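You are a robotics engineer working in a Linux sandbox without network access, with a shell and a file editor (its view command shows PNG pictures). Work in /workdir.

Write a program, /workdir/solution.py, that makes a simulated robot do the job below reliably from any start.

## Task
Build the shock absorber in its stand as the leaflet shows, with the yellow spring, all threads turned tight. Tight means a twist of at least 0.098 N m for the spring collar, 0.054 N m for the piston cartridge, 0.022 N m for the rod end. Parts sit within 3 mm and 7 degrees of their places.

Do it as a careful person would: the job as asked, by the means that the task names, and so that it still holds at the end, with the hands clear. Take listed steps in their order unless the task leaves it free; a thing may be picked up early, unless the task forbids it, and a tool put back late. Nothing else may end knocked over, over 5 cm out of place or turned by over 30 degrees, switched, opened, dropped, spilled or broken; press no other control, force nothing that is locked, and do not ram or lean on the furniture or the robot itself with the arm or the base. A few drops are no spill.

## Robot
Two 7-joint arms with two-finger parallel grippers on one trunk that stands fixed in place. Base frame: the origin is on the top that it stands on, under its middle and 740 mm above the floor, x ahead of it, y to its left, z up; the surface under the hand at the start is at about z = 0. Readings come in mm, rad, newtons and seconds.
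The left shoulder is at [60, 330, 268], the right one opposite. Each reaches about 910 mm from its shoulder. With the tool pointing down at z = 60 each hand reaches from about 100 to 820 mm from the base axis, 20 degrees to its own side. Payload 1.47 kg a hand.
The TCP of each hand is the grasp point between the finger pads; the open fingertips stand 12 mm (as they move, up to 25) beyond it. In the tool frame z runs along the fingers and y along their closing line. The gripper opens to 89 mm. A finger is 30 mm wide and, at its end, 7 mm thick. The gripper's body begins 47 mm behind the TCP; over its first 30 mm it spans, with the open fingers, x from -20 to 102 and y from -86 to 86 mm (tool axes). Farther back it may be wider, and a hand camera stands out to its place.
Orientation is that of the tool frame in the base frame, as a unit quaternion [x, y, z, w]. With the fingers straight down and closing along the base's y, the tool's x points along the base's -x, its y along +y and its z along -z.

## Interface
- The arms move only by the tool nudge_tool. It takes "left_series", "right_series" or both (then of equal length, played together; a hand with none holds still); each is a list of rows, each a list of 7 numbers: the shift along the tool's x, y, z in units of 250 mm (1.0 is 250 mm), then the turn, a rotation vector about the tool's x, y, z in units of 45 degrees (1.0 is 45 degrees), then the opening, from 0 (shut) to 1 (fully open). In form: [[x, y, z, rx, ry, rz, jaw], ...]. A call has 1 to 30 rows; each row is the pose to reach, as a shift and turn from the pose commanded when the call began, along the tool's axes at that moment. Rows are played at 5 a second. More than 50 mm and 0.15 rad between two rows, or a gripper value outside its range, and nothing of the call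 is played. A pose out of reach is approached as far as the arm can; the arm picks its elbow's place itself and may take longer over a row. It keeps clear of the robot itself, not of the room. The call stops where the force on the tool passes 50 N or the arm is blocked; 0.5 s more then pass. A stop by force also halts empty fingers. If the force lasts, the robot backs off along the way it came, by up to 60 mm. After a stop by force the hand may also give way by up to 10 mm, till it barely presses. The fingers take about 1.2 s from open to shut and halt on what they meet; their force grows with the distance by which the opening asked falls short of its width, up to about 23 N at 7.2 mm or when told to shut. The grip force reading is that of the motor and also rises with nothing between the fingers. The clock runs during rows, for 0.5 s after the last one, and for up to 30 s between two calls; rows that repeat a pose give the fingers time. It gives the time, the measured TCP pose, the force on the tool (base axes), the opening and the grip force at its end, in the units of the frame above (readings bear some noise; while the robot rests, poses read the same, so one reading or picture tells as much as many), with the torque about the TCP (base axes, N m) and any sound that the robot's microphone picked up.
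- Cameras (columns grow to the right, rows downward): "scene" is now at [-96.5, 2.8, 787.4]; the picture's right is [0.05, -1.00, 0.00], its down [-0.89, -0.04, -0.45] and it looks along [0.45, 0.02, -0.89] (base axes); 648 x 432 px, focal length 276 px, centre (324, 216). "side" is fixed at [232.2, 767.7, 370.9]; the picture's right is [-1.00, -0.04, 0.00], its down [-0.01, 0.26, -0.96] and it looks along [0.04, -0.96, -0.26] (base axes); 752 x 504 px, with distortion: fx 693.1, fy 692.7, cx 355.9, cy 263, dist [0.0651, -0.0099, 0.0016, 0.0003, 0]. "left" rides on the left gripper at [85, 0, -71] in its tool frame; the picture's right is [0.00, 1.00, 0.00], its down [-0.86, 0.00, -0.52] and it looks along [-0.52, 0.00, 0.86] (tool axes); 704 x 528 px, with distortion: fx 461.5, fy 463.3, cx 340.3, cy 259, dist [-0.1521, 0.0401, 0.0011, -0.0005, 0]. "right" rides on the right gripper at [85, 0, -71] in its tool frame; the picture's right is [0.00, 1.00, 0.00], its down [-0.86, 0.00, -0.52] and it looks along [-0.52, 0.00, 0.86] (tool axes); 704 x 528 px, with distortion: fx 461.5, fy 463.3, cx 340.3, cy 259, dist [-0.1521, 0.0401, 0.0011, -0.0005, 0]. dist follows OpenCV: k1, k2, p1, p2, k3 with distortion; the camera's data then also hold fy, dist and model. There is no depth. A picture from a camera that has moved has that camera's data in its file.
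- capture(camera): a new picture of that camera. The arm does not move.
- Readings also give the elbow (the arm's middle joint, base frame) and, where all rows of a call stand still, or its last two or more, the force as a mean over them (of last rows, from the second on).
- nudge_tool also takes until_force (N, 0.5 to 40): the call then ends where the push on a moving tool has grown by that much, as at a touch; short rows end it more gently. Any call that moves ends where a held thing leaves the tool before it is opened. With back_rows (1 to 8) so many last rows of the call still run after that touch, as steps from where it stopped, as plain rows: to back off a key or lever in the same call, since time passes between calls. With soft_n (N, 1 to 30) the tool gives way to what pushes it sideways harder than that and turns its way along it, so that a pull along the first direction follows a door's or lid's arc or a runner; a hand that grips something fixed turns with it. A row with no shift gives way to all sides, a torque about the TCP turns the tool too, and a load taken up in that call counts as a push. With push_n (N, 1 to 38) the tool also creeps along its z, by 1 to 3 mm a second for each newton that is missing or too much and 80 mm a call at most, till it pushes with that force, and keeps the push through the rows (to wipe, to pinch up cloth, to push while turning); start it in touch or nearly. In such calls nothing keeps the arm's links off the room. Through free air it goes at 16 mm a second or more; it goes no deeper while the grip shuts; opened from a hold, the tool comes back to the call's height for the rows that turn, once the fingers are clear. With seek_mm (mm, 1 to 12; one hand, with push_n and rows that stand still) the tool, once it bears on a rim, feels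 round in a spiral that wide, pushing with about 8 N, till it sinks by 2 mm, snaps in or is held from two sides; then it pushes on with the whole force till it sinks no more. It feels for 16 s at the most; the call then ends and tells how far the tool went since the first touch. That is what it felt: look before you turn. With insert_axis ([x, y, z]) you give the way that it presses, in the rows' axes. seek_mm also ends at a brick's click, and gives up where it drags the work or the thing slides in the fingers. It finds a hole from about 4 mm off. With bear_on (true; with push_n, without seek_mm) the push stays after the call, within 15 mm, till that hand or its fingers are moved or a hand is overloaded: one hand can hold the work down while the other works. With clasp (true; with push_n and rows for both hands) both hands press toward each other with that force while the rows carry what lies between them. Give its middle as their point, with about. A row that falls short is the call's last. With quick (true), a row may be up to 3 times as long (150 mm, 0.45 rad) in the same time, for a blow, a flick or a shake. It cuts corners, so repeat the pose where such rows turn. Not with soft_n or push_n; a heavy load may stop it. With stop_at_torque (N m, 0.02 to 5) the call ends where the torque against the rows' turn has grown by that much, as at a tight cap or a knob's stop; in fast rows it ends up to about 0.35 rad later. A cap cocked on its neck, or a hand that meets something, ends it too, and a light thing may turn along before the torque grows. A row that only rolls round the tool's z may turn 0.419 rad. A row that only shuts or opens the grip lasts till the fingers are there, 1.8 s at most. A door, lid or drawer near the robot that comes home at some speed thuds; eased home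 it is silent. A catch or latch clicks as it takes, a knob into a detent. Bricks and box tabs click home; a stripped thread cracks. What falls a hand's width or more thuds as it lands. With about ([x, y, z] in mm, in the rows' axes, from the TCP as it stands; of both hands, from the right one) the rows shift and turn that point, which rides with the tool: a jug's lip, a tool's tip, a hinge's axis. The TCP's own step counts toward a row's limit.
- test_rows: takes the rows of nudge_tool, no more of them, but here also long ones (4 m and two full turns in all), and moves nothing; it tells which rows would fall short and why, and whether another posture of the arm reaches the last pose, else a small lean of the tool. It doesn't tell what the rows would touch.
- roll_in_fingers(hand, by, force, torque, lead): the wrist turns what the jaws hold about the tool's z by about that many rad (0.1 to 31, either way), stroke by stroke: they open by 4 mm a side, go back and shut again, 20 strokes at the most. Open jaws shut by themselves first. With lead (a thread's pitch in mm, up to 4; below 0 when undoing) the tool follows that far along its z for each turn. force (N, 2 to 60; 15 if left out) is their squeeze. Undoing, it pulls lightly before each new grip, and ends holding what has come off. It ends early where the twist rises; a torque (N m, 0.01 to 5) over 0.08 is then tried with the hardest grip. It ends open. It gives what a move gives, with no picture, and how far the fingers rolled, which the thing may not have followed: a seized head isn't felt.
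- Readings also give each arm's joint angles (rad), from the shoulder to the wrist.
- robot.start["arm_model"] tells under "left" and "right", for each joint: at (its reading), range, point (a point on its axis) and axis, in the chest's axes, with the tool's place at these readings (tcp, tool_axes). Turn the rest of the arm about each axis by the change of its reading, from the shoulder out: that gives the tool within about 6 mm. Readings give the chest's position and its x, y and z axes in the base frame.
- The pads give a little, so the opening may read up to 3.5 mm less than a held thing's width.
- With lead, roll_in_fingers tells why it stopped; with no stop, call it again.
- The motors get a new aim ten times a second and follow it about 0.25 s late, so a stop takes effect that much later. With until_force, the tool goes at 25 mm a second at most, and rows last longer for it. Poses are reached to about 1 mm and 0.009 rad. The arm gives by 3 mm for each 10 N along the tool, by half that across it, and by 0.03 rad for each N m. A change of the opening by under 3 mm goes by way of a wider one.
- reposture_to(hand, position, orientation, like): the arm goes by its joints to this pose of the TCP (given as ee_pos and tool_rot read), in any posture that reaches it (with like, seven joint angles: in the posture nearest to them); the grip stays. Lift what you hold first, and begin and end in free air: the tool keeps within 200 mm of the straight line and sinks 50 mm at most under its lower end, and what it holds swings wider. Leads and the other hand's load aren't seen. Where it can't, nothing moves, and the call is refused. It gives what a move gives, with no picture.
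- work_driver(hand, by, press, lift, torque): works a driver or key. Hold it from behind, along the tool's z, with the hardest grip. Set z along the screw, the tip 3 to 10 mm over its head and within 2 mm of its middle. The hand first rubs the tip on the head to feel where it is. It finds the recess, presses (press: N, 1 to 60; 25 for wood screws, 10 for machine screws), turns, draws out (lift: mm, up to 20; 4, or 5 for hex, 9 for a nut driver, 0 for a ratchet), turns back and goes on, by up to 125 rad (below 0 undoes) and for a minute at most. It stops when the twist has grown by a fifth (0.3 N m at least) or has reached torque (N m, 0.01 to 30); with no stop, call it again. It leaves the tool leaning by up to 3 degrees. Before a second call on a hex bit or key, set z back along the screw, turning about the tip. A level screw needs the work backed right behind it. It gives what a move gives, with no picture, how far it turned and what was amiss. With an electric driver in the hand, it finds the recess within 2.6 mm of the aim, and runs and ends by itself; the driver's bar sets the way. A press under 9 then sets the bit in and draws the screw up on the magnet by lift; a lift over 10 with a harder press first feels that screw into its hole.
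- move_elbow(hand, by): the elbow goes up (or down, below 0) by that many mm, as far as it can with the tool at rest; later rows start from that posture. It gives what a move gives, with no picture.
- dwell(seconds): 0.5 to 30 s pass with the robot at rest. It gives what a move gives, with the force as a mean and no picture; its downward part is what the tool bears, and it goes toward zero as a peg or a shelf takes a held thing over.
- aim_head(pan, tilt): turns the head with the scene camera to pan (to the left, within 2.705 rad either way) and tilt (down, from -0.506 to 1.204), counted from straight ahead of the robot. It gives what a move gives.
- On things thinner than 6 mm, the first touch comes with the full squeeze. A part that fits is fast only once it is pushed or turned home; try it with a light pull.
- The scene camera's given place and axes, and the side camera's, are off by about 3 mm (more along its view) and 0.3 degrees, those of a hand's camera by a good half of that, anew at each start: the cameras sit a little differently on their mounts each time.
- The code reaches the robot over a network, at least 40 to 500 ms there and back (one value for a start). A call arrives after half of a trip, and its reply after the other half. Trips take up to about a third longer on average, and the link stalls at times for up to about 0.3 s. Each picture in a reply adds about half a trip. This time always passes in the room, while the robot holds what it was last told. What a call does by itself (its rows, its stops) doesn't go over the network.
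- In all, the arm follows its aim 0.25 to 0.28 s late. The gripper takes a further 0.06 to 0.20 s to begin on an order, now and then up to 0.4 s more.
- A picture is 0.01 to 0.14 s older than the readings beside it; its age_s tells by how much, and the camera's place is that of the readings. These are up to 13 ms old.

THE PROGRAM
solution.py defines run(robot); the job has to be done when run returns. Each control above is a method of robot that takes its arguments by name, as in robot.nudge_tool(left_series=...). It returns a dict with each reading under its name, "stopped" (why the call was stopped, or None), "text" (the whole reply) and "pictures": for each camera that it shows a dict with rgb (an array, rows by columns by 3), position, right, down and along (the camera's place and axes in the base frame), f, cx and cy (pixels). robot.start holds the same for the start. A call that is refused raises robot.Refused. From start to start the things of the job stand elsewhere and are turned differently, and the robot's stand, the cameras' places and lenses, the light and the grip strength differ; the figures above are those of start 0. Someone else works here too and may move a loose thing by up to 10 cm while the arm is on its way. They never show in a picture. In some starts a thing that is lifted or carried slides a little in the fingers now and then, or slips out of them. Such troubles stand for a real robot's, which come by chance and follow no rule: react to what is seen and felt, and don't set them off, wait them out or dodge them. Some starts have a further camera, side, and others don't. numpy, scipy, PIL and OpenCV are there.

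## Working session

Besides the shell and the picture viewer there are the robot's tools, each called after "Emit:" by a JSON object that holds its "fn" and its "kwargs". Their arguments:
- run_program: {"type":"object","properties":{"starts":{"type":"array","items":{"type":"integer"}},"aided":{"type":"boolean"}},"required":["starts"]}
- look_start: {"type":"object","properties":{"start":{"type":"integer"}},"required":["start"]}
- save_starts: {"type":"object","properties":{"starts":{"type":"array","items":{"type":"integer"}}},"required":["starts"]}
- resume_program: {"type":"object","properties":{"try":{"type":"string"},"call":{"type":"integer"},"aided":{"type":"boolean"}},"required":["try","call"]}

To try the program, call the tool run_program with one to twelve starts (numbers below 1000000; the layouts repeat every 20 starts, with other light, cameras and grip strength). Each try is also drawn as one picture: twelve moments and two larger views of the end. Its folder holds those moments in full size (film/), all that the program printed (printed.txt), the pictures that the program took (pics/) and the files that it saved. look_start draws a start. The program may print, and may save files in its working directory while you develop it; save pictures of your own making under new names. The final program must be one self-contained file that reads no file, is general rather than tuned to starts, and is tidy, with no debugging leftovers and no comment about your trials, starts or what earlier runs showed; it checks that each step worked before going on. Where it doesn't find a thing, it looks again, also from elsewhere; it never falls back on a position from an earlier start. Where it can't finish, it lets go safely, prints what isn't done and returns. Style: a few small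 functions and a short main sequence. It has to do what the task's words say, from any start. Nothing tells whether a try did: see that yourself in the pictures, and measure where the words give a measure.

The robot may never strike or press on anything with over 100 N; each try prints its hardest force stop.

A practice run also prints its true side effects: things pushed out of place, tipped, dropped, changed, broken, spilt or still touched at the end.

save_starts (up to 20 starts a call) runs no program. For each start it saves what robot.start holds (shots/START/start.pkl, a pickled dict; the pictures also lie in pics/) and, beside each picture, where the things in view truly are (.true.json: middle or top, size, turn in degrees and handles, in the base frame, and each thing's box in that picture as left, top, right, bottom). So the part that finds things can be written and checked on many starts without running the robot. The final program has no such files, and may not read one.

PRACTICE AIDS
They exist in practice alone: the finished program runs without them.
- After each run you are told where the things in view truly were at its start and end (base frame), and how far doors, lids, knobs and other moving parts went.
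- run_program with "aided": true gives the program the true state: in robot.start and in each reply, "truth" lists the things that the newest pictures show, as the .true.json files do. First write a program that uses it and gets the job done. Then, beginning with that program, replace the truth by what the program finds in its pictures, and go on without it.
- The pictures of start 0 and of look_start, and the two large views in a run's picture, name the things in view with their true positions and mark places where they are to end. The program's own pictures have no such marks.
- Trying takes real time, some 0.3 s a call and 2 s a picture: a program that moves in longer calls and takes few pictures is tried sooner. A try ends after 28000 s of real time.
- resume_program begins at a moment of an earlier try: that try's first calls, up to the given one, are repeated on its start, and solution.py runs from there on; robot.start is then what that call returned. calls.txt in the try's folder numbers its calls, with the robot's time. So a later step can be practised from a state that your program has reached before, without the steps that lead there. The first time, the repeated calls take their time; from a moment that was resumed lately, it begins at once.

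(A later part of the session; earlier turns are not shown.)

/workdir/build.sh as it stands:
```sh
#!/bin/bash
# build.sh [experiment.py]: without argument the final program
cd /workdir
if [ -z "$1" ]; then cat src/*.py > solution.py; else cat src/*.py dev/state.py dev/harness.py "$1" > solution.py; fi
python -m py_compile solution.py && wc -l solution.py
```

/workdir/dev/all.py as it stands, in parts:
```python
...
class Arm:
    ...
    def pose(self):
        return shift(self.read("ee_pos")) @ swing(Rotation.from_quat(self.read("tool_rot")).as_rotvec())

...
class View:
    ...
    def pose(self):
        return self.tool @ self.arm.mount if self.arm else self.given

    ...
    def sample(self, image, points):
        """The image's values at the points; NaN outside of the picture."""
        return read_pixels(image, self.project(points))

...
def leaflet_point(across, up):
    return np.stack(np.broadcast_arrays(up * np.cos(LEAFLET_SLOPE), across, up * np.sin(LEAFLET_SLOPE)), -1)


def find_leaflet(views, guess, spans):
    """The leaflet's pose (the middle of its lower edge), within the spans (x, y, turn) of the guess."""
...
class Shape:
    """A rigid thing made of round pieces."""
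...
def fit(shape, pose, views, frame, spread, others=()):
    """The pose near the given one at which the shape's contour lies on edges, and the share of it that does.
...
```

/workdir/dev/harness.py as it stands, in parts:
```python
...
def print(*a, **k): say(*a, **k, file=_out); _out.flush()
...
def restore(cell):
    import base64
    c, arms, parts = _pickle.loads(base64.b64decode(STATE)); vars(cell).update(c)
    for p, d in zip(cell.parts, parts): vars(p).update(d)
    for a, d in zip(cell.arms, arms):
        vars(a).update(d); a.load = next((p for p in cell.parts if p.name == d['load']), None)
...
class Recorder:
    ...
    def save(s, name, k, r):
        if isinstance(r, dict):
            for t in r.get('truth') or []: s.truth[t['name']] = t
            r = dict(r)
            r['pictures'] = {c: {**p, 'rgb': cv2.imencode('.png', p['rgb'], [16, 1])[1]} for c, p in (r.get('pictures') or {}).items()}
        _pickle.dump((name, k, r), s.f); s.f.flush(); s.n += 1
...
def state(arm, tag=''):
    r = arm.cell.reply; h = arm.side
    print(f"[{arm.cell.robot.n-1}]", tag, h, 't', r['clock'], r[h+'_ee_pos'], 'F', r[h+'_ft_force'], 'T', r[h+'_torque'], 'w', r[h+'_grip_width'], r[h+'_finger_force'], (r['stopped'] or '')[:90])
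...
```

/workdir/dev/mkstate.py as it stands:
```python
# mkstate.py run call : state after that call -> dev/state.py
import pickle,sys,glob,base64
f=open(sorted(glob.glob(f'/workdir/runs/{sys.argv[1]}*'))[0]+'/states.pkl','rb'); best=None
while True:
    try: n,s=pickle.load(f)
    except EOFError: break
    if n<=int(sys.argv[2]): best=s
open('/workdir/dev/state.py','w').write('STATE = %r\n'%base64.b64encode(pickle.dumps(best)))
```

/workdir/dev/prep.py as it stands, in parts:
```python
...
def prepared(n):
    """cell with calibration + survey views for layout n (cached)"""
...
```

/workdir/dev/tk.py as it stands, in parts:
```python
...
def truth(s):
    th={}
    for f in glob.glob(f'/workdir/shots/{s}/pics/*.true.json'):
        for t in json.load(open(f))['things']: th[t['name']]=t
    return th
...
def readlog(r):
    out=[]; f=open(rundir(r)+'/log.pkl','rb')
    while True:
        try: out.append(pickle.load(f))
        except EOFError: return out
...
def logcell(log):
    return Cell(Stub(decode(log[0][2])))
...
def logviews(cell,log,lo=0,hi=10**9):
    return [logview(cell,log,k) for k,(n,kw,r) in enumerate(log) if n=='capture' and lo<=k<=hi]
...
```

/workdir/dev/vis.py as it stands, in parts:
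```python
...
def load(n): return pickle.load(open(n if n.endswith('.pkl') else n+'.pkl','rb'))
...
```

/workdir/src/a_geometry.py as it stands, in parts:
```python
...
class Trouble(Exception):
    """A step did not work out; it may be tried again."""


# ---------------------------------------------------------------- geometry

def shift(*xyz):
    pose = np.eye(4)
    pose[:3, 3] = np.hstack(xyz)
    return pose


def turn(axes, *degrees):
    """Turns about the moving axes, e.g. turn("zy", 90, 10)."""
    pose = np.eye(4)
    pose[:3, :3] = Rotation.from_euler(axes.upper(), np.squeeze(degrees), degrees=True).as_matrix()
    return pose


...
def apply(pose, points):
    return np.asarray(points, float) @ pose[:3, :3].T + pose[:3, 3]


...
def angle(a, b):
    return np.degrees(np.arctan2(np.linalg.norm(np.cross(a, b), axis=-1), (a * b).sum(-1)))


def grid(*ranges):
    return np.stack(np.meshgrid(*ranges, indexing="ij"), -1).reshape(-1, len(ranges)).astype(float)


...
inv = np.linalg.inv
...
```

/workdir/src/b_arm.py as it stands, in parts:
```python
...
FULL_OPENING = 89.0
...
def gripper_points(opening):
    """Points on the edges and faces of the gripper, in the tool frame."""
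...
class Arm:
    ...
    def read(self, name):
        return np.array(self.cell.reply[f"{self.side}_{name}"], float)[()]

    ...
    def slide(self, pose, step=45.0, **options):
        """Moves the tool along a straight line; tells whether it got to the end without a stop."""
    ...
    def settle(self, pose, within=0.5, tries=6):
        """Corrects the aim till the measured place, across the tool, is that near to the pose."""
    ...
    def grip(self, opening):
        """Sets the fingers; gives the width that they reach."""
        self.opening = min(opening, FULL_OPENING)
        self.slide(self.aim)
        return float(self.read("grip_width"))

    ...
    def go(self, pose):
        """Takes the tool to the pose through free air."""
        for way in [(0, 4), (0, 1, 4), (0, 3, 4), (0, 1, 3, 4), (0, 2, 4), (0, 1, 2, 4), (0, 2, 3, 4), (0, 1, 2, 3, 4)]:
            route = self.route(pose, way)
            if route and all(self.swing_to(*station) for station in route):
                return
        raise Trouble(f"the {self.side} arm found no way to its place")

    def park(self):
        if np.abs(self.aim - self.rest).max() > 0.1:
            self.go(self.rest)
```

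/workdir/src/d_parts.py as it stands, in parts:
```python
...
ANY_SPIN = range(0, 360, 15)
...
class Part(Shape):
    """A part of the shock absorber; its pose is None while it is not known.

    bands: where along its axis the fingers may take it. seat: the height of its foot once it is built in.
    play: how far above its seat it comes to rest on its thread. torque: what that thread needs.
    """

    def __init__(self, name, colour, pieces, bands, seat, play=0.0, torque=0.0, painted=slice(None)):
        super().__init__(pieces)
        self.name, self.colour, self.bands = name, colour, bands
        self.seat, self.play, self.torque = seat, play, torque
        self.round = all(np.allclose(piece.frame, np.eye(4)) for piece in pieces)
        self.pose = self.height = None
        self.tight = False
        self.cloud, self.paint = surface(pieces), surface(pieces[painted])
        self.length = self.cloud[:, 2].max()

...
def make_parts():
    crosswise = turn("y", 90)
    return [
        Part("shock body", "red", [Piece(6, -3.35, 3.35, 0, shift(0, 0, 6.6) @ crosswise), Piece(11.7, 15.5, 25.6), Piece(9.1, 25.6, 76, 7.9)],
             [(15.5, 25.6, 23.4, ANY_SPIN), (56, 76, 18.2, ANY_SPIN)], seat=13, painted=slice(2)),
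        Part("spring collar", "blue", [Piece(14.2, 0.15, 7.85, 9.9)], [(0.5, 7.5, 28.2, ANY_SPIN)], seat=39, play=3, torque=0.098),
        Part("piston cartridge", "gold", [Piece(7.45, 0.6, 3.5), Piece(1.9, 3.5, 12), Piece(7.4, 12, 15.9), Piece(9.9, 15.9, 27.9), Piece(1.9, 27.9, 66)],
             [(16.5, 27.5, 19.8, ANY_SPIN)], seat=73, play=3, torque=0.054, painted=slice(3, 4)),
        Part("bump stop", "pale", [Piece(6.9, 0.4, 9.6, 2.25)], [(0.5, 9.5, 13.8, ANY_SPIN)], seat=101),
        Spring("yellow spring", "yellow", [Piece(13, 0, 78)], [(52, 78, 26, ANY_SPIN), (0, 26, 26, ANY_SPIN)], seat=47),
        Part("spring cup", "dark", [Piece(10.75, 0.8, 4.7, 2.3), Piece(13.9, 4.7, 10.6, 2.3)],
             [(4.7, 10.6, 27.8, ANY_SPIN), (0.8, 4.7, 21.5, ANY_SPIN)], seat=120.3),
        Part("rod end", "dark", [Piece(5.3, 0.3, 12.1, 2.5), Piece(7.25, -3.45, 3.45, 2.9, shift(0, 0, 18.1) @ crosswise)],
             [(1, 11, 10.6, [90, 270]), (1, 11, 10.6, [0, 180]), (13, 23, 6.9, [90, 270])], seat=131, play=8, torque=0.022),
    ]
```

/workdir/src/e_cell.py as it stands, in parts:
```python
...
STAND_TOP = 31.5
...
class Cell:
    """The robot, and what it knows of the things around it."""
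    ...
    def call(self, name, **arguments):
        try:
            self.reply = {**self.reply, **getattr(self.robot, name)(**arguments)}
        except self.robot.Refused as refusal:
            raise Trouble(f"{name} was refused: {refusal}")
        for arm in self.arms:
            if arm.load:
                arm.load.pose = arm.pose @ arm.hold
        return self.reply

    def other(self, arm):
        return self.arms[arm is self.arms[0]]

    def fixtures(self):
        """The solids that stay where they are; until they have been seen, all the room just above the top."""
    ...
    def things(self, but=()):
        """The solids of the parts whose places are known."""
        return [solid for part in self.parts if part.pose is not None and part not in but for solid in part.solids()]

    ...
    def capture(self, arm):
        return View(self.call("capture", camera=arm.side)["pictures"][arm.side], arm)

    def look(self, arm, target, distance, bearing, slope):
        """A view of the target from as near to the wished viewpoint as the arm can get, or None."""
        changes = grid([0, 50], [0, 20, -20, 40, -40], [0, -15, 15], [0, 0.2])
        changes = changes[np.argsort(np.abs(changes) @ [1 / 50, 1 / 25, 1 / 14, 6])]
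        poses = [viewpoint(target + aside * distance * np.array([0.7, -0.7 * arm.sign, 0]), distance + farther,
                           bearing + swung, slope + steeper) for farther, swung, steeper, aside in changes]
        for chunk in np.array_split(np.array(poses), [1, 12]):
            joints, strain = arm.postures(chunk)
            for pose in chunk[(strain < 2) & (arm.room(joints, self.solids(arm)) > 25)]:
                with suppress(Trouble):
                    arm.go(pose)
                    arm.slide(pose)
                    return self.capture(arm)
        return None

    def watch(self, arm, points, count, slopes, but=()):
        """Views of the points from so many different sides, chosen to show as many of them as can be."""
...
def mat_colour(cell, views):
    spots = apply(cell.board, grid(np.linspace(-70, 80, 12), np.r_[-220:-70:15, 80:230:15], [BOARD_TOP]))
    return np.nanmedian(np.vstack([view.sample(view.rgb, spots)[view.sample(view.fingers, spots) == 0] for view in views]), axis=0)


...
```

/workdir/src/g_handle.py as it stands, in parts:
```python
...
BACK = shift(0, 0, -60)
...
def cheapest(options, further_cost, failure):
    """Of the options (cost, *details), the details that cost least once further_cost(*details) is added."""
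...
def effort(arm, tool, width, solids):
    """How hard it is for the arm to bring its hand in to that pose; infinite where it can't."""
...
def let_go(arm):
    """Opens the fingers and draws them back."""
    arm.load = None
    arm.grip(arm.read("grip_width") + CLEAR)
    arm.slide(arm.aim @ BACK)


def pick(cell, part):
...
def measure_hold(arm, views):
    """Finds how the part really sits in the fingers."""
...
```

```bash
cd /workdir; python - <<'E'
import re
def sub(f,a,b,n=1):
    s=open(f).read(); assert a in s,(f,a); open(f,'w').write(s.replace(a,b) if n==0 else s.replace(a,b,n))
sub('src/a_geometry.py','''    """A step did not work out; it may be tried again."""
''','''    """A step did not work out; it may be tried again."""


class NoWay(Trouble):
    """An arm can't get to where it was sent."""
''')
sub('src/b_arm.py','with suppress(Trouble):','with suppress(NoWay):',0)
sub('src/b_arm.py','raise Trouble(f"the {self.side} arm found','raise NoWay(f"the {self.side} arm found')
sub('src/e_cell.py','with suppress(Trouble):','with suppress(NoWay):',0)
sub('src/e_cell.py','''            raise Trouble(f"{name} was refused: {refusal}")
        for arm in self.arms:
            if arm.load:
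                arm.load.pose = arm.pose @ arm.hold
''','''            raise NoWay(f"{name} was refused: {refusal}")
        for arm in self.arms:
            if arm.load:
                arm.load.pose = arm.pose @ arm.hold
                if arm.read("grip_width") < 2:
                    part, arm.load, arm.aim = arm.load, None, arm.pose
                    part.pose = None
                    raise Trouble(f"the {part.name} slipped out of the fingers")
''')
sub('src/d_parts.py','''    bands: where along its axis the fingers may take it. seat: the height of its foot once it is built in.
    play: how far above its seat it comes to rest on its thread. torque: what that thread needs.
    """

    def __init__(self, name, colour, pieces, bands, seat, play=0.0, torque=0.0, painted=slice(None)):''','''    bands: where along its axis the fingers may take it. gate: the height of its foot where it meets a close fit.
    seat: that height once it is built in. play: how far above its seat its thread begins. torque: what that needs.
    """

    def __init__(self, name, colour, pieces, bands, gate, seat, play=0.0, torque=0.0, painted=slice(None)):''')
sub('src/d_parts.py','self.seat, self.play, self.torque = seat, play, torque','self.gate, self.seat, self.play, self.torque = gate, seat, play, torque')
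for seat,gate in [('13,','32'),('39,','89'),('73,','89'),('101)','139'),('47)','101'),('120.3)','139'),('131,','139')]:
    sub('src/d_parts.py','seat='+seat,f'gate={gate}, seat='+seat)
sub('src/d_parts.py','[(1, 11, 10.6, [90, 270]), (1, 11, 10.6, [0, 180]), (13, 23, 6.9, [90, 270])]','[(1, 11, 10.6, [90, 270]), (14, 22, 14.5, [0, 180])]')
sub('src/d_parts.py','play=8','play=3')
E
cat > src/h_build.py <<'E'


# ---------------------------------------------------------------- building a part in

PIVOT = shift(0, 0, 20)


def measure_axis(cell, views):
    """Finds how the shock absorber, which rocks a little in its stand, leans."""
    firm = [part for part in cell.built if not isinstance(part, Spring)]
    if firm:
        shape = Shape([piece._replace(frame=shift(0, 0, part.height) @ piece.frame) for part in firm for piece in part.pieces])
        others, pivot = cell.fixtures() + cell.things(but=firm), cell.stand @ PIVOT
        trials = [fit(shape, pivot @ turn("x", tilt) @ inv(PIVOT), views, pivot, [0.6, 0.6, 0.3, 1.5, 1.5, 0], others) for tilt in (-3.5, 0, 3.5)]
        cell.axis, share = max(trials, key=lambda trial: trial[1])
        print("axis", [round(t[1], 2) for t in trials], (inv(cell.stand) @ cell.axis @ [0, 0, 20, 1])[:3], (inv(cell.stand) @ cell.axis @ [0, 0, cell.mouth, 1])[:3])  # DEV
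        for part in cell.built:
            part.pose = cell.axis @ shift(0, 0, part.height)


def over_stand(cell, arm):
    """Carries the part to just above the stand; gives the turn about the stand's axis at which it is held there."""
    part, grasp = arm.load, inv(arm.hold)
    low = cell.stand @ shift(0, 0, cell.lowest(part, grasp, arm.width))
    wished = turn("z", -15 * arm.sign)[:3, 0]
    spins = [turn("z", spin) for spin in (ANY_SPIN if part.seat > STAND_TOP else (0, 180))]
    options = [(angle(-(low @ spin @ grasp)[:3, 0], wished) / 60, spin) for spin in spins]
    solids = cell.fixtures() + cell.things(but=[part, *cell.built])
    spin, = cheapest(options, lambda spin: effort(arm, low @ spin @ grasp, arm.width, solids), "no way to the stand")
    overhang = max(0, -apply(grasp, gripper_points(round(arm.width)))[:, 2].min())
    arm.go(cell.axis @ shift(0, 0, cell.mouth + overhang + 12) @ spin @ grasp)
    arm.slide(arm.aim)
    return spin


def line_up(cell, arm, level):
    """Measures the held part and the shock absorber below it, around that height, with both hands' cameras."""
    part, observer = arm.load, cell.other(arm)
    points = np.vstack([apply(part.pose, part.cloud[part.cloud[:, 2] < 12][::2]), apply(cell.axis, grid([0], [0], level - np.arange(0, 30, 3)))])
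    observer.grip(FULL_OPENING)
    views = cell.watch(observer, points, 2, (20, 35), but=[part, *cell.built]) + [cell.capture(arm)]
    observer.park()
    measure_hold(arm, views)
    measure_axis(cell, views)


def put(cell, arm):
    """Threads the held part onto the shock absorber and lowers it as far as the hand can go."""
    def tool(axis, height):
        return axis @ shift(0, 0, height) @ spin @ inv(arm.hold)

    def height():
        return (inv(cell.axis) @ part.pose)[2, 3]

    part = arm.load
    spin = over_stand(cell, arm)
    for _ in range(5):
        line_up(cell, arm, height() - 12)
        lowest = cell.lowest(part, inv(arm.hold), arm.width)
        entered = max(part.gate - 6, lowest + 1)
        arm.slide(tool(cell.axis, height()), step=3, until_force=3)
        if arm.slide(tool(cell.axis, part.gate + 2.5), step=3, until_force=3):
            arm.settle(tool(cell.axis, part.gate + 2.5), 0.3)
            state(arm, 'above'); print((inv(cell.axis) @ part.pose)[:3, 3])  # DEV
            arm.slide(shift((entered - part.gate - 2.5) * cell.axis[:3, 2]) @ arm.aim, step=1, until_force=3)
        state(arm, 'entered'); print((inv(cell.axis) @ part.pose)[:3, 3], lowest)  # DEV
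        if height() < part.gate - 3:
            break
        arm.slide(shift(12 * cell.axis[:3, 2]) @ arm.aim)
    else:
        raise Trouble(f"the {part.name} does not go on")
    arm.slide(tool(cell.stand, height()), step=2, until_force=5)
    state(arm, 'upright')  # DEV
    cell.axis = cell.stand
    arm.slide(tool(cell.stand, min(lowest + 3, height())), step=2.5, until_force=4)
    state(arm, 'low'); print((inv(cell.stand) @ part.pose)[:3, 3])  # DEV
    arm.slide(tool(cell.stand, lowest - 4), step=0.7, until_force=3)
    state(arm, 'seat'); print((inv(cell.stand) @ part.pose)[:3, 3])  # DEV
    part.height = height()
E
sed -i 's/^    print("hold".*$/&  # DEV/' src/g_handle.py
cat > dev/x_m5.py <<'E'
def brief(r): return [l for l in r['text'].split('\n') if not l.startswith(('left', 'right', 'clock', 'chest', 'head'))]
def tr(robot, *names): print([(n, robot.truth[n]['yaw'], robot.truth[n]['centre'], robot.truth[n]['tilt'], robot.truth[n]['foot_top_z']) for n in names if n in robot.truth])
def run(robot):
    robot = Recorder(robot); cell = Cell(robot); restore(cell)
    for a, m in zip(cell.arms, MATS): a.mat = np.array(m)
    for part in cell.parts[4:]:
        print('=====', part.name, robot.n - 1)
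        arm = pick(cell, part); state(arm, 'picked')
        put(cell, arm); cell.capture(arm); tr(robot, part.name, 'shock body')
        if part.torque:
            arm.load = None
            for k in range(2):
                r = cell.call('roll_in_fingers', hand=arm.side, by=25.0, force=15, torque=part.torque * 1.5, lead=1.0); state(arm, 'rolled'); print(brief(r))
                cell.capture(arm); tr(robot, part.name, 'shock body', 'spring cup')
            arm.aim = arm.pose; arm.opening = float(arm.read('grip_width')); arm.slide(arm.aim @ BACK)
        else:
            let_go(arm)
        arm.grip(89); cell.watch(arm, apply(part.pose, part.cloud), 2, (20, 35), but=cell.built); tr(robot, part.name, 'shock body', 'yellow spring')
        arm.park(); state(arm, 'done')
E
cd dev; python - <<'E'
from prep import *
cell,vs,th=prepared(7); print([a.mat for a in cell.arms])
log=readlog('014'); c=logcell(log); vs=logviews(c,log); c.board=cell.board
print([mat_colour(c,[v for v in vs if v.arm is a]) for a in c.arms])
open('x_m5.py','a').write('MATS = %r\n'%[a.mat.tolist() for a in cell.arms])
E
cd ..; python dev/mkstate.py 019 51; ./build.sh dev/x_m5.py; sed -n '245,250p' runs/019*/calls.txt | cut -c1-150
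```

```text
[array([ 95.71, 108.06, 113.44], dtype=float32), array([111.92, 122.73, 124.82], dtype=float32)]
[array([ 92.63, 105.11, 109.87], dtype=float32), array([112.22, 122.39, 124.72], dtype=float32)]
1303 solution.py
245 604.6 s nudge_tool
246 604.8 s capture
247 609.2 s reposture_to
248 614.7 s nudge_tool
249 620.7 s reposture_to
250 622.9 s nudge_tool
```

Emit:
{"fn": "resume_program", "kwargs": {"try": "019_start7", "call": 247, "aided": true}}

```text
start 7: the program crashed; ended at 944 s after 187 calls; force stops 0; side effects: sk end is still touched; picture: runs/020_start7/film.png
truly, at the start (base frame, mm): shock body middle [224.0, 126.0, 47.0], turned -90.0 degrees; bump stop middle [346.0, 129.0, 14.0], turned 30.0 degrees; yellow spring middle [106.0, -60.0, 39.0], turned -26.0 degrees; spring cup middle [144.0, 13.0, 6.0], turned -38.0 degrees; spring collar middle [362.0, 2.0, 13.0], turned -167.0 degrees; piston cartridge middle [309.0, -56.0, 43.0], turned 78.0 degrees; rod end middle [332.0, 180.0, 22.0], turned -56.0 degrees; shock leaflet middle [543.0, 24.0, 133.0], turned -79.0 degrees; green spring middle [309.0, -169.0, 48.0], turned -90.0 degrees; shock board middle [269.0, 16.0, 12.0], turned -90.0 degrees; shock stand middle [239.0, 16.0, 21.0], turned -90.0 degrees
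truly, at the end (base frame, mm): shock body middle [240.0, 17.0, 64.0], turned -95.0 degrees; bump stop middle [241.0, 19.0, 119.0], turned -105.0 degrees; yellow spring middle [240.0, 19.0, 99.0], turned -120.0 degrees; spring cup middle [241.0, 20.0, 140.0], turned -1.0 degrees; spring collar middle [240.0, 17.0, 56.0], turned -110.0 degrees; piston cartridge middle [241.0, 19.0, 120.0], turned -74.0 degrees; rod end middle [241.0, 21.0, 163.0], turned -105.0 degrees; shock stand middle [239.0, 16.0, 21.0], turned -91.0 degrees; shock board middle [269.0, 16.0, 12.0], turned -90.0 degrees; green spring middle [309.0, -169.0, 48.0], turned -90.0 degrees; shock leaflet middle [543.0, 24.0, 133.0], turned -79.0 degrees
Traceback (most recent call last):
  File "solution.py", line 1292, in run
    put(cell, arm); cell.capture(arm); tr(robot, part.name, 'shock body')
    ~~~^^^^^^^^^^^
  File "solution.py", line 1225, in put
    raise Trouble(f"the {part.name} does not go on")
<run_path>.Trouble: the rod end does not go on
```

```bash
cd /workdir; cat runs/020*/out.txt | cut -c1-260
```

```text
===== yellow spring 0
[14] picked right t 637.5 [105.5, -59.7, 158.9] F [0.0, 0.3, -0.4] T [0.04, 0.01, 0.03] w 25.3 24.7 
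hold yellow spring 0.36927924276832624 [-2.06  0.06 -1.16] [ 0.41  1.24 -0.  ]
axis [np.float64(0.64), np.float64(0.65), np.float64(0.64)] [-0.07  0.43 20.1 ] [ -0.4    1.47 138.6 ]
[29] above right t 672.3 [236.0, 17.4, 180.7] F [-0.3, -0.5, -0.4] T [0.0, -0.01, 0.02] w 25.3 25.0 
[  0.22   0.47 102.93]
[30] entered right t 675.0 [235.8, 17.0, 173.0] F [-0.1, -0.1, 0.4] T [-0.03, 0.0, 0.03] w 25.3 24.8 
[-0.01  0.14 95.23] 47.0
[31] upright right t 676.1 [236.0, 14.9, 173.2] F [-0.3, -0.1, -0.4] T [0.0, 0.01, 0.01] w 25.3 24.9 
[32] low right t 680.8 [236.1, 15.5, 127.8] F [0.8, 0.4, 0.4] T [0.0, 0.02, -0.08] w 25.3 24.8 
[-0.68  0.27 50.11]
[33] seat right t 682.6 [236.6, 15.9, 125.9] F [0.3, 0.1, 0.6] T [-0.03, 0.02, 0.01] w 25.3 24.3 stopped in row 5 (right hand): the force on the tool changed by as much as was asked; the 
[-0.18  0.67 48.21]
[('yellow spring', -120.0, [237.0, 16.0, 86.0], 1, [47.0, 125.0]), ('shock body', -95.0, [238.0, 16.0, 51.0], 1, [13.0, 89.0])]
[('yellow spring', -120.0, [238.0, 14.0, 86.0], 3, [46.0, 126.0]), ('shock body', -94.0, [239.0, 15.0, 51.0], 3, [12.0, 89.0]), ('yellow spring', -120.0, [238.0, 14.0, 86.0], 3, [46.0, 126.0])]
[44] done right t 699.5 [339.7, -380.5, 400.9] F [0.3, -0.2, -0.6] T [-0.03, -0.01, 0.0] w 88.9 0.0 
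===== spring cup 44
[53] picked right t 721.8 [134.1, 18.7, 107.4] F [-0.1, 0.4, -0.3] T [-0.01, 0.01, 0.04] w 26.6 24.8 
hold spring cup 0.47080415700981304 [ 0.44 -0.01  0.68] [ 0.19  0.01 -0.  ]
axis [np.float64(0.42), np.float64(0.47), np.float64(0.49)] [-0.04  0.15 20.01] [ -1.46  -5.82 138.35]
[68] above right t 747.4 [226.9, 6.2, 167.6] F [-0.3, 0.6, 0.5] T [0.01, 0.0, 0.04] w 26.6 24.7 
[ -0.15   0.19 141.65]
[69] entered right t 750.1 [226.8, 7.3, 158.6] F [0.3, -0.9, -0.2] T [-0.01, 0.0, -0.01] w 26.6 24.8 
[ -0.36   0.83 132.61] 120.3
[70] upright right t 751.8 [227.9, 13.3, 158.8] F [0.0, 1.0, 0.2] T [-0.01, 0.01, -0.02] w 26.6 24.9 
[71] low right t 753.5 [229.0, 12.8, 149.8] F [0.1, -0.8, -0.1] T [-0.02, 0.02, 0.01] w 26.6 24.6 
[  0.21  -0.48 123.44]
[72] seat right t 755.7 [229.4, 13.6, 148.2] F [0.3, -0.6, 0.4] T [0.05, 0.02, 0.0] w 26.6 25.1 stopped in row 7 (right hand): the force on the tool changed by as much as was asked; the 
[  0.56   0.31 121.82]
[('spring cup', 0.0, [240.0, 17.0, 127.0], 0, [122.0, 133.0]), ('shock body', -94.0, [239.0, 16.0, 51.0], 0, [13.0, 89.0])]
[('spring cup', 0.0, [239.0, 17.0, 127.0], 0, [121.0, 132.0]), ('shock body', -94.0, [239.0, 17.0, 51.0], 0, [13.0, 89.0]), ('yellow spring', -120.0, [238.0, 17.0, 86.0], 0, [47.0, 125.0])]
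[83] done right t 771.3 [339.5, -379.6, 400.0] F [-0.2, -0.7, 0.1] T [0.01, -0.01, 0.02] w 88.6 0.0 
===== rod end 83
[91] picked left t 786.4 [332.0, 180.3, 121.1] F [0.7, 1.2, -0.5] T [-0.03, 0.0, 0.0] w 14.8 24.8 
hold rod end 0.6099513715169421 [ 0.65 -0.01 -0.49] [ 0.32 -0.37  0.32]
axis [np.float64(0.5), np.float64(0.5), np.float64(0.51)] [-0.02  0.43 19.84] [  0.22   0.97 138.34]
[111] above left t 820.2 [240.8, 16.6, 174.1] F [0.1, -0.3, 0.3] T [-0.02, -0.04, 0.0] w 14.8 24.7 
[  0.91  -0.5  142.26]
[112] entered left t 822.5 [239.7, 16.8, 168.8] F [1.0, 0.4, 2.3] T [0.03, -0.03, -0.01] w 14.8 24.2 
[ -0.11  -0.22 136.96] 134.0
hold rod end 0.6263042843919248 [-0.35  0.02  0.25] [-0.07 -0.01  0.15]
axis [np.float64(0.26), np.float64(0.28), np.float64(0.25)] [-0.24  0.28 20.25] [ -3.07   2.19 138.7 ]
[131] above left t 852.2 [235.3, 19.4, 174.0] F [0.6, -2.0, -0.7] T [-0.03, -0.01, 0.0] w 14.8 25.0 
[ -0.18   0.74 141.56]
[132] entered left t 854.5 [236.1, 19.3, 168.8] F [-0.1, -0.3, 2.1] T [-0.02, 0.0, 0.02] w 14.8 24.9 
[  0.5    0.73 136.34] 134.0
hold rod end 0.6415100788563194 [ 0.35  0.02 -0.14] [-0.05 -0.5  -0.31]
axis [np.float64(0.19), np.float64(0.23), np.float64(0.18)] [-0.05  0.24 20.17] [  2.52   1.91 138.63]
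[151] above left t 883.6 [242.6, 18.1, 173.4] F [-0.8, 1.4, -0.7] T [0.05, 0.01, -0.02] w 14.8 24.9 
[ -0.15  -0.21 141.17]
[152] entered left t 885.7 [242.8, 17.7, 169.1] F [0.4, 0.3, 0.9] T [0.08, -0.02, -0.01] w 14.8 25.0 stopped in row 7 (left hand): the force on the tool changed by as much as was asked; the c
[  0.08  -0.54 136.87] 134.0
hold rod end 0.6529956666057424 [-0.1  -0.03  0.01] [-0.02  0.12 -0.58]
axis [np.float64(0.23), np.float64(0.23), np.float64(0.16)] [-0.05  0.2  20.11] [ -2.59   5.26 138.47]
[171] above left t 914.3 [235.9, 23.2, 173.4] F [0.3, -0.7, -0.8] T [-0.04, -0.05, -0.02] w 14.8 24.6 
[ -0.33   0.63 141.36]
[172] entered left t 917.0 [236.4, 22.4, 168.8] F [-0.2, -0.2, 1.5] T [0.01, -0.01, 0.02] w 14.8 24.7 stopped in row 8 (left hand): the force on the tool changed by as much as was asked; the c
[  0.01   0.1  136.72] 134.0
hold rod end 0.6370481745962595 [-0.01  0.01  0.12] [-0.18 -0.51  0.03]
axis [np.float64(0.19), np.float64(0.2), np.float64(0.16)] [ 0.28  0.01 19.89] [  1.14   4.03 138.32]
[185] above left t 940.6 [240.9, 21.1, 173.2] F [0.5, 1.2, -0.2] T [0.12, -0.01, 0.02] w 14.8 24.6 
[  0.14   0.01 141.15]
[186] entered left t 942.9 [240.8, 20.5, 169.0] F [0.4, 0.5, 1.2] T [0.08, -0.01, -0.02] w 14.8 24.9 stopped in row 8 (left hand): the force on the tool changed by as much as was asked; the c
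[  0.13  -0.52 136.93] 134.0
```

```bash
cd /workdir; ls runs/020*/film; cat runs/020*/printed.txt | tail -5
```

```text
00_442s.png
01_516s.png
02_544s.png
03_605s.png
04_637s.png
05_672s.png
06_710s.png
07_747s.png
08_788s.png
09_876s.png
10_924s.png
11_944s.png
    put(cell, arm); cell.capture(arm); tr(robot, part.name, 'shock body')
    ~~~^^^^^^^^^^^
  File "solution.py", line 1225, in put
    raise Trouble(f"the {part.name} does not go on")
<run_path>.Trouble: the rod end does not go on
```

View /workdir/runs/020_start7/film.png

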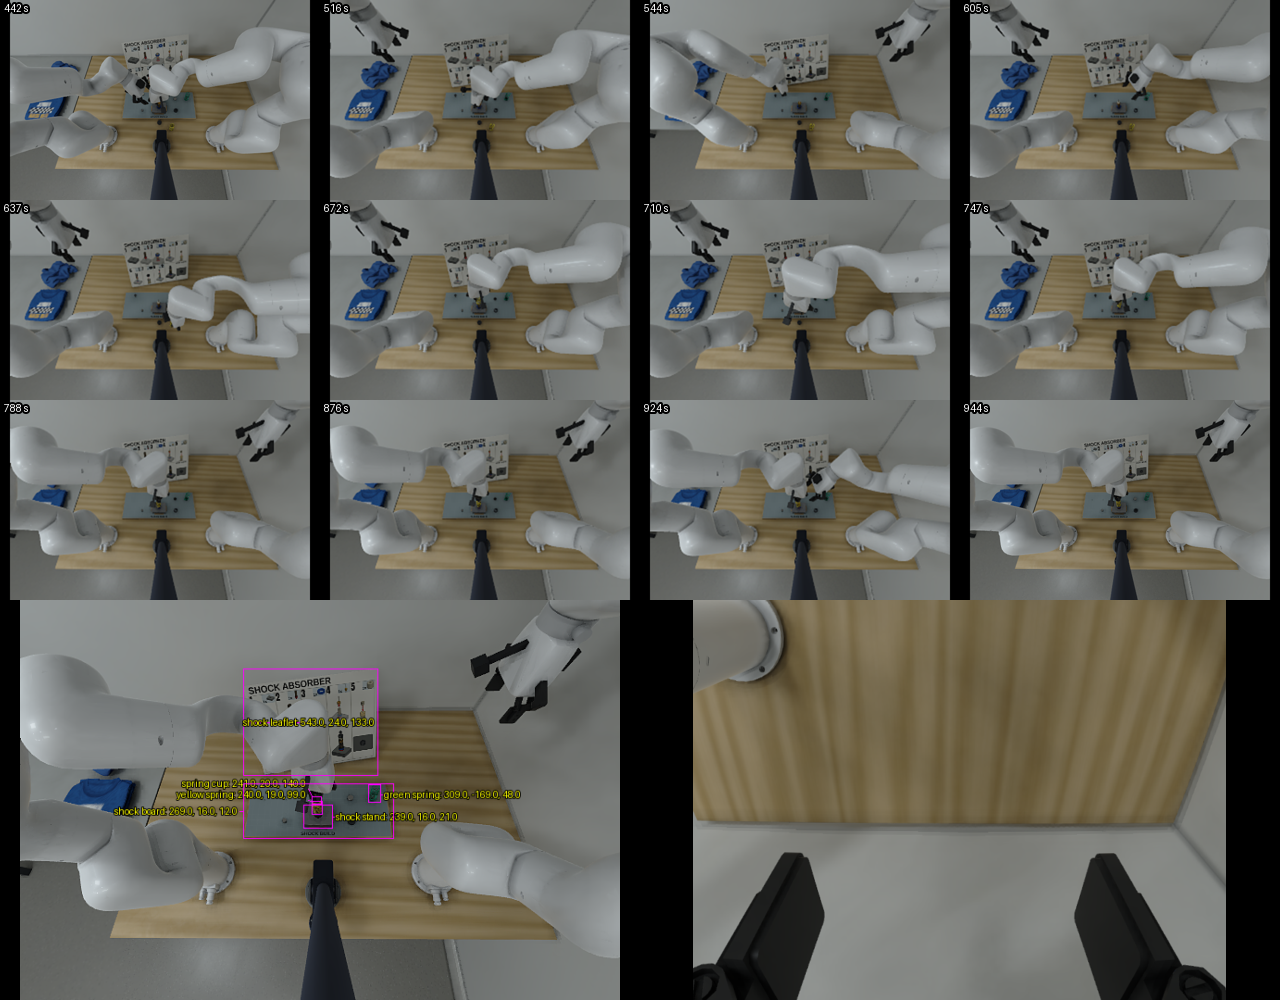

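```bash
cd /workdir; cat > dev/x_m6.py <<'E'
def brief(r): return [l for l in r['text'].split('\n') if not l.startswith(('left', 'right', 'clock', 'chest', 'head'))]
def tr(robot, *names): print([(n, robot.truth[n]['yaw'], robot.truth[n]['centre'], robot.truth[n]['tilt'], robot.truth[n]['foot_top_z']) for n in names if n in robot.truth])
def run(robot):
    robot = Recorder(robot); cell = Cell(robot); restore(cell)
    arm = cell.arms[0]; part = arm.load; print(arm.hold, arm.pose)
    arm.load = None
    for torque in (0.033, 0.033, 0.044, 0.06, 0.079, 0.15):
        r = cell.call('roll_in_fingers', hand=arm.side, by=50.0, force=15, torque=torque, lead=1.0); state(arm, f'rolled {torque}'); print(brief(r))
        cell.capture(arm); tr(robot, part.name, 'shock body', 'spring cup', 'piston cartridge', 'spring collar')
E
sed -i 's/by=50.0/by=31.0/' dev/x_m6.py
python dev/mkstate.py 020 112; ./build.sh dev/x_m6.py; sed -n '358,360p' runs/020*/calls.txt
```

```text
1292 solution.py
358 820.2 s nudge_tool
359 822.5 s nudge_tool
360 823.6 s nudge_tool
```

Emit:
{"fn": "resume_program", "kwargs": {"try": "020_start7", "call": 359, "aided": true}}

```text
start 7: the program ran to its end; ended at 1018 s after 12 calls; force stops 0; side effects: sk end is still touched; picture: runs/021_start7/film.png
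truly, at the start (base frame, mm): shock body middle [224.0, 126.0, 47.0], turned -90.0 degrees; bump stop middle [346.0, 129.0, 14.0], turned 30.0 degrees; yellow spring middle [106.0, -60.0, 39.0], turned -26.0 degrees; spring cup middle [144.0, 13.0, 6.0], turned -38.0 degrees; spring collar middle [362.0, 2.0, 13.0], turned -167.0 degrees; piston cartridge middle [309.0, -56.0, 43.0], turned 78.0 degrees; rod end middle [332.0, 180.0, 22.0], turned -56.0 degrees; shock leaflet middle [543.0, 24.0, 133.0], turned -79.0 degrees; green spring middle [309.0, -169.0, 48.0], turned -90.0 degrees; shock board middle [269.0, 16.0, 12.0], turned -90.0 degrees; shock stand middle [239.0, 16.0, 21.0], turned -90.0 degrees
truly, at the end (base frame, mm): shock body middle [239.0, 17.0, 51.0], turned -95.0 degrees; bump stop middle [240.0, 19.0, 106.0], turned -106.0 degrees; yellow spring middle [239.0, 19.0, 86.0], turned -120.0 degrees; spring cup middle [239.0, 20.0, 127.0], turned 0.0 degrees; spring collar middle [239.0, 17.0, 43.0], turned -111.0 degrees; piston cartridge middle [239.0, 19.0, 107.0], turned -74.0 degrees; rod end middle [240.0, 21.0, 145.0], turned -106.0 degrees; shock stand middle [239.0, 16.0, 21.0], turned -91.0 degrees; shock board middle [269.0, 16.0, 12.0], turned -90.0 degrees; green spring middle [309.0, -169.0, 48.0], turned -90.0 degrees; shock leaflet middle [543.0, 24.0, 133.0], turned -79.0 degrees
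```

```bash
cd /workdir; cat runs/021*/out.txt | cut -c1-420
```

```text
[[-1.   -0.01  0.01  0.4 ]
 [-0.01  1.    0.01 -0.19]
 [-0.01  0.01 -1.   32.  ]
 [ 0.    0.    0.    1.  ]] [[ -0.97   0.25  -0.01 239.8 ]
 [  0.25   0.97   0.    16.9 ]
 [  0.01  -0.    -1.   168.8 ]
 [  0.     0.     0.     1.  ]]
[1] rolled 0.033 left t 891.6 [239.4, 16.3, 165.4] F [-0.5, -0.6, -0.1] T [-0.02, -0.01, 0.0] w 22.2 0.0 
['fingers rolled: 19.199', 'strokes: 7']
[('rod end', -123.0, [239.0, 17.0, 147.0], 0, [135.0, 160.0]), ('shock body', -96.0, [239.0, 16.0, 51.0], 0, [13.0, 89.0]), ('spring cup', -2.0, [239.0, 17.0, 127.0], 0, [121.0, 132.0]), ('piston cartridge', -75.0, [239.0, 16.0, 107.0], 0, [73.0, 140.0]), ('spring collar', -111.0, [239.0, 16.0, 43.0], 0, [39.0, 47.0])]
[3] rolled 0.033 left t 969.8 [238.5, 15.2, 163.1] F [0.3, -0.5, 0.2] T [-0.01, 0.01, 0.04] w 22.2 0.1 the twist at the wrist rose to the torque asked for
['fingers rolled: 18.012', 'strokes: 8', 'stopped: the twist at the wrist rose to the torque asked for']
[('rod end', -105.0, [240.0, 23.0, 145.0], 3, [132.0, 158.0]), ('shock body', -95.0, [239.0, 18.0, 51.0], 3, [12.0, 90.0]), ('spring cup', 0.0, [239.0, 22.0, 126.0], 3, [120.0, 133.0]), ('piston cartridge', -74.0, [240.0, 21.0, 106.0], 3, [72.0, 141.0]), ('spring collar', -110.0, [239.0, 17.0, 43.0], 3, [38.0, 48.0])]
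[5] rolled 0.044 left t 981.5 [238.0, 15.5, 162.8] F [-0.4, -0.5, -0.4] T [0.05, -0.01, 0.02] w 17.6 0.0 the twist at the wrist rose to the torque asked for
['fingers rolled: 0.035', 'strokes: 2', 'stopped: the twist at the wrist rose to the torque asked for']
[('rod end', -105.0, [240.0, 20.0, 145.0], 2, [132.0, 158.0]), ('shock body', -95.0, [239.0, 17.0, 51.0], 2, [13.0, 89.0]), ('spring cup', 0.0, [239.0, 19.0, 127.0], 2, [121.0, 133.0]), ('piston cartridge', -74.0, [239.0, 19.0, 107.0], 2, [73.0, 140.0]), ('spring collar', -110.0, [239.0, 17.0, 43.0], 2, [39.0, 48.0])]
[7] rolled 0.06 left t 993.2 [237.3, 15.6, 162.2] F [0.7, 0.0, -0.5] T [0.01, 0.0, -0.02] w 18.3 0.0 the twist at the wrist rose to the torque asked for
['fingers rolled: 0.035', 'strokes: 2', 'stopped: the twist at the wrist rose to the torque asked for']
[('rod end', -106.0, [240.0, 20.0, 145.0], 2, [132.0, 158.0]), ('shock body', -96.0, [239.0, 17.0, 51.0], 2, [13.0, 89.0]), ('spring cup', -1.0, [239.0, 20.0, 127.0], 2, [120.0, 133.0]), ('piston cartridge', -75.0, [239.0, 19.0, 107.0], 2, [73.0, 140.0]), ('spring collar', -111.0, [239.0, 17.0, 43.0], 2, [38.0, 48.0])]
[9] rolled 0.079 left t 1005.0 [236.8, 15.7, 162.0] F [0.1, -1.2, 0.9] T [0.01, 0.02, 0.01] w 20.0 0.0 the twist at the wrist rose to the torque asked for
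['fingers rolled: 0.035', 'strokes: 2', 'stopped: the twist at the wrist rose to the torque asked for']
[('rod end', -105.0, [240.0, 21.0, 145.0], 2, [132.0, 158.0]), ('shock body', -95.0, [239.0, 17.0, 51.0], 2, [12.0, 89.0]), ('spring cup', 0.0, [239.0, 20.0, 126.0], 2, [120.0, 133.0]), ('piston cartridge', -74.0, [239.0, 19.0, 107.0], 2, [72.0, 141.0]), ('spring collar', -110.0, [239.0, 17.0, 43.0], 2, [38.0, 48.0])]
[11] rolled 0.15 left t 1017.3 [236.2, 16.1, 162.1] F [-1.1, -0.5, 0.8] T [0.02, 0.0, 0.02] w 21.6 0.1 the twist at the wrist rose to the torque asked for
['fingers rolled: 0.035', 'strokes: 2', 'stopped: the twist at the wrist rose to the torque asked for']
[('rod end', -106.0, [240.0, 21.0, 145.0], 2, [132.0, 158.0]), ('shock body', -95.0, [239.0, 17.0, 51.0], 2, [13.0, 89.0]), ('spring cup', 0.0, [239.0, 20.0, 127.0], 2, [120.0, 133.0]), ('piston cartridge', -74.0, [239.0, 19.0, 107.0], 2, [73.0, 141.0]), ('spring collar', -111.0, [239.0, 17.0, 43.0], 2, [38.0, 48.0])]
```

```bash
cd /workdir; cd dev; python - <<'E'
from prep import *
best=[]
for n in (0,2,5,7):
    cell,vs,th=prepared(n)
    L=find_leaflet(vs,cell.leaflet,(20,20,3))
    a,u=np.meshgrid(np.linspace(210,-210,1260),np.linspace(330,0,990))
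    P=apply(L,leaflet_point(a,u))
    for v in vs:
        im=v.sample(v.rgb,P[::10,::10]); ok=np.isfinite(im[40:,60:,0])&(v.sample(v.fingers,P[::10,::10])[40:,60:]==0)
        best.append((ok.mean()-np.linalg.norm(v.pose[:3,3]-P[700,900])/3000,v,P))
best.sort(key=lambda t:-t[0]); print([round(b[0],2) for b in best[:5]])
_,v,P=best[0]; save('m.png',[np.nan_to_num(v.sample(v.rgb,P))*1.3])
E
ls ../pics | head -30
```

```text
[np.float64(0.48), np.float64(0.46), np.float64(0.44), np.float64(0.39), np.float64(0.39)]
```

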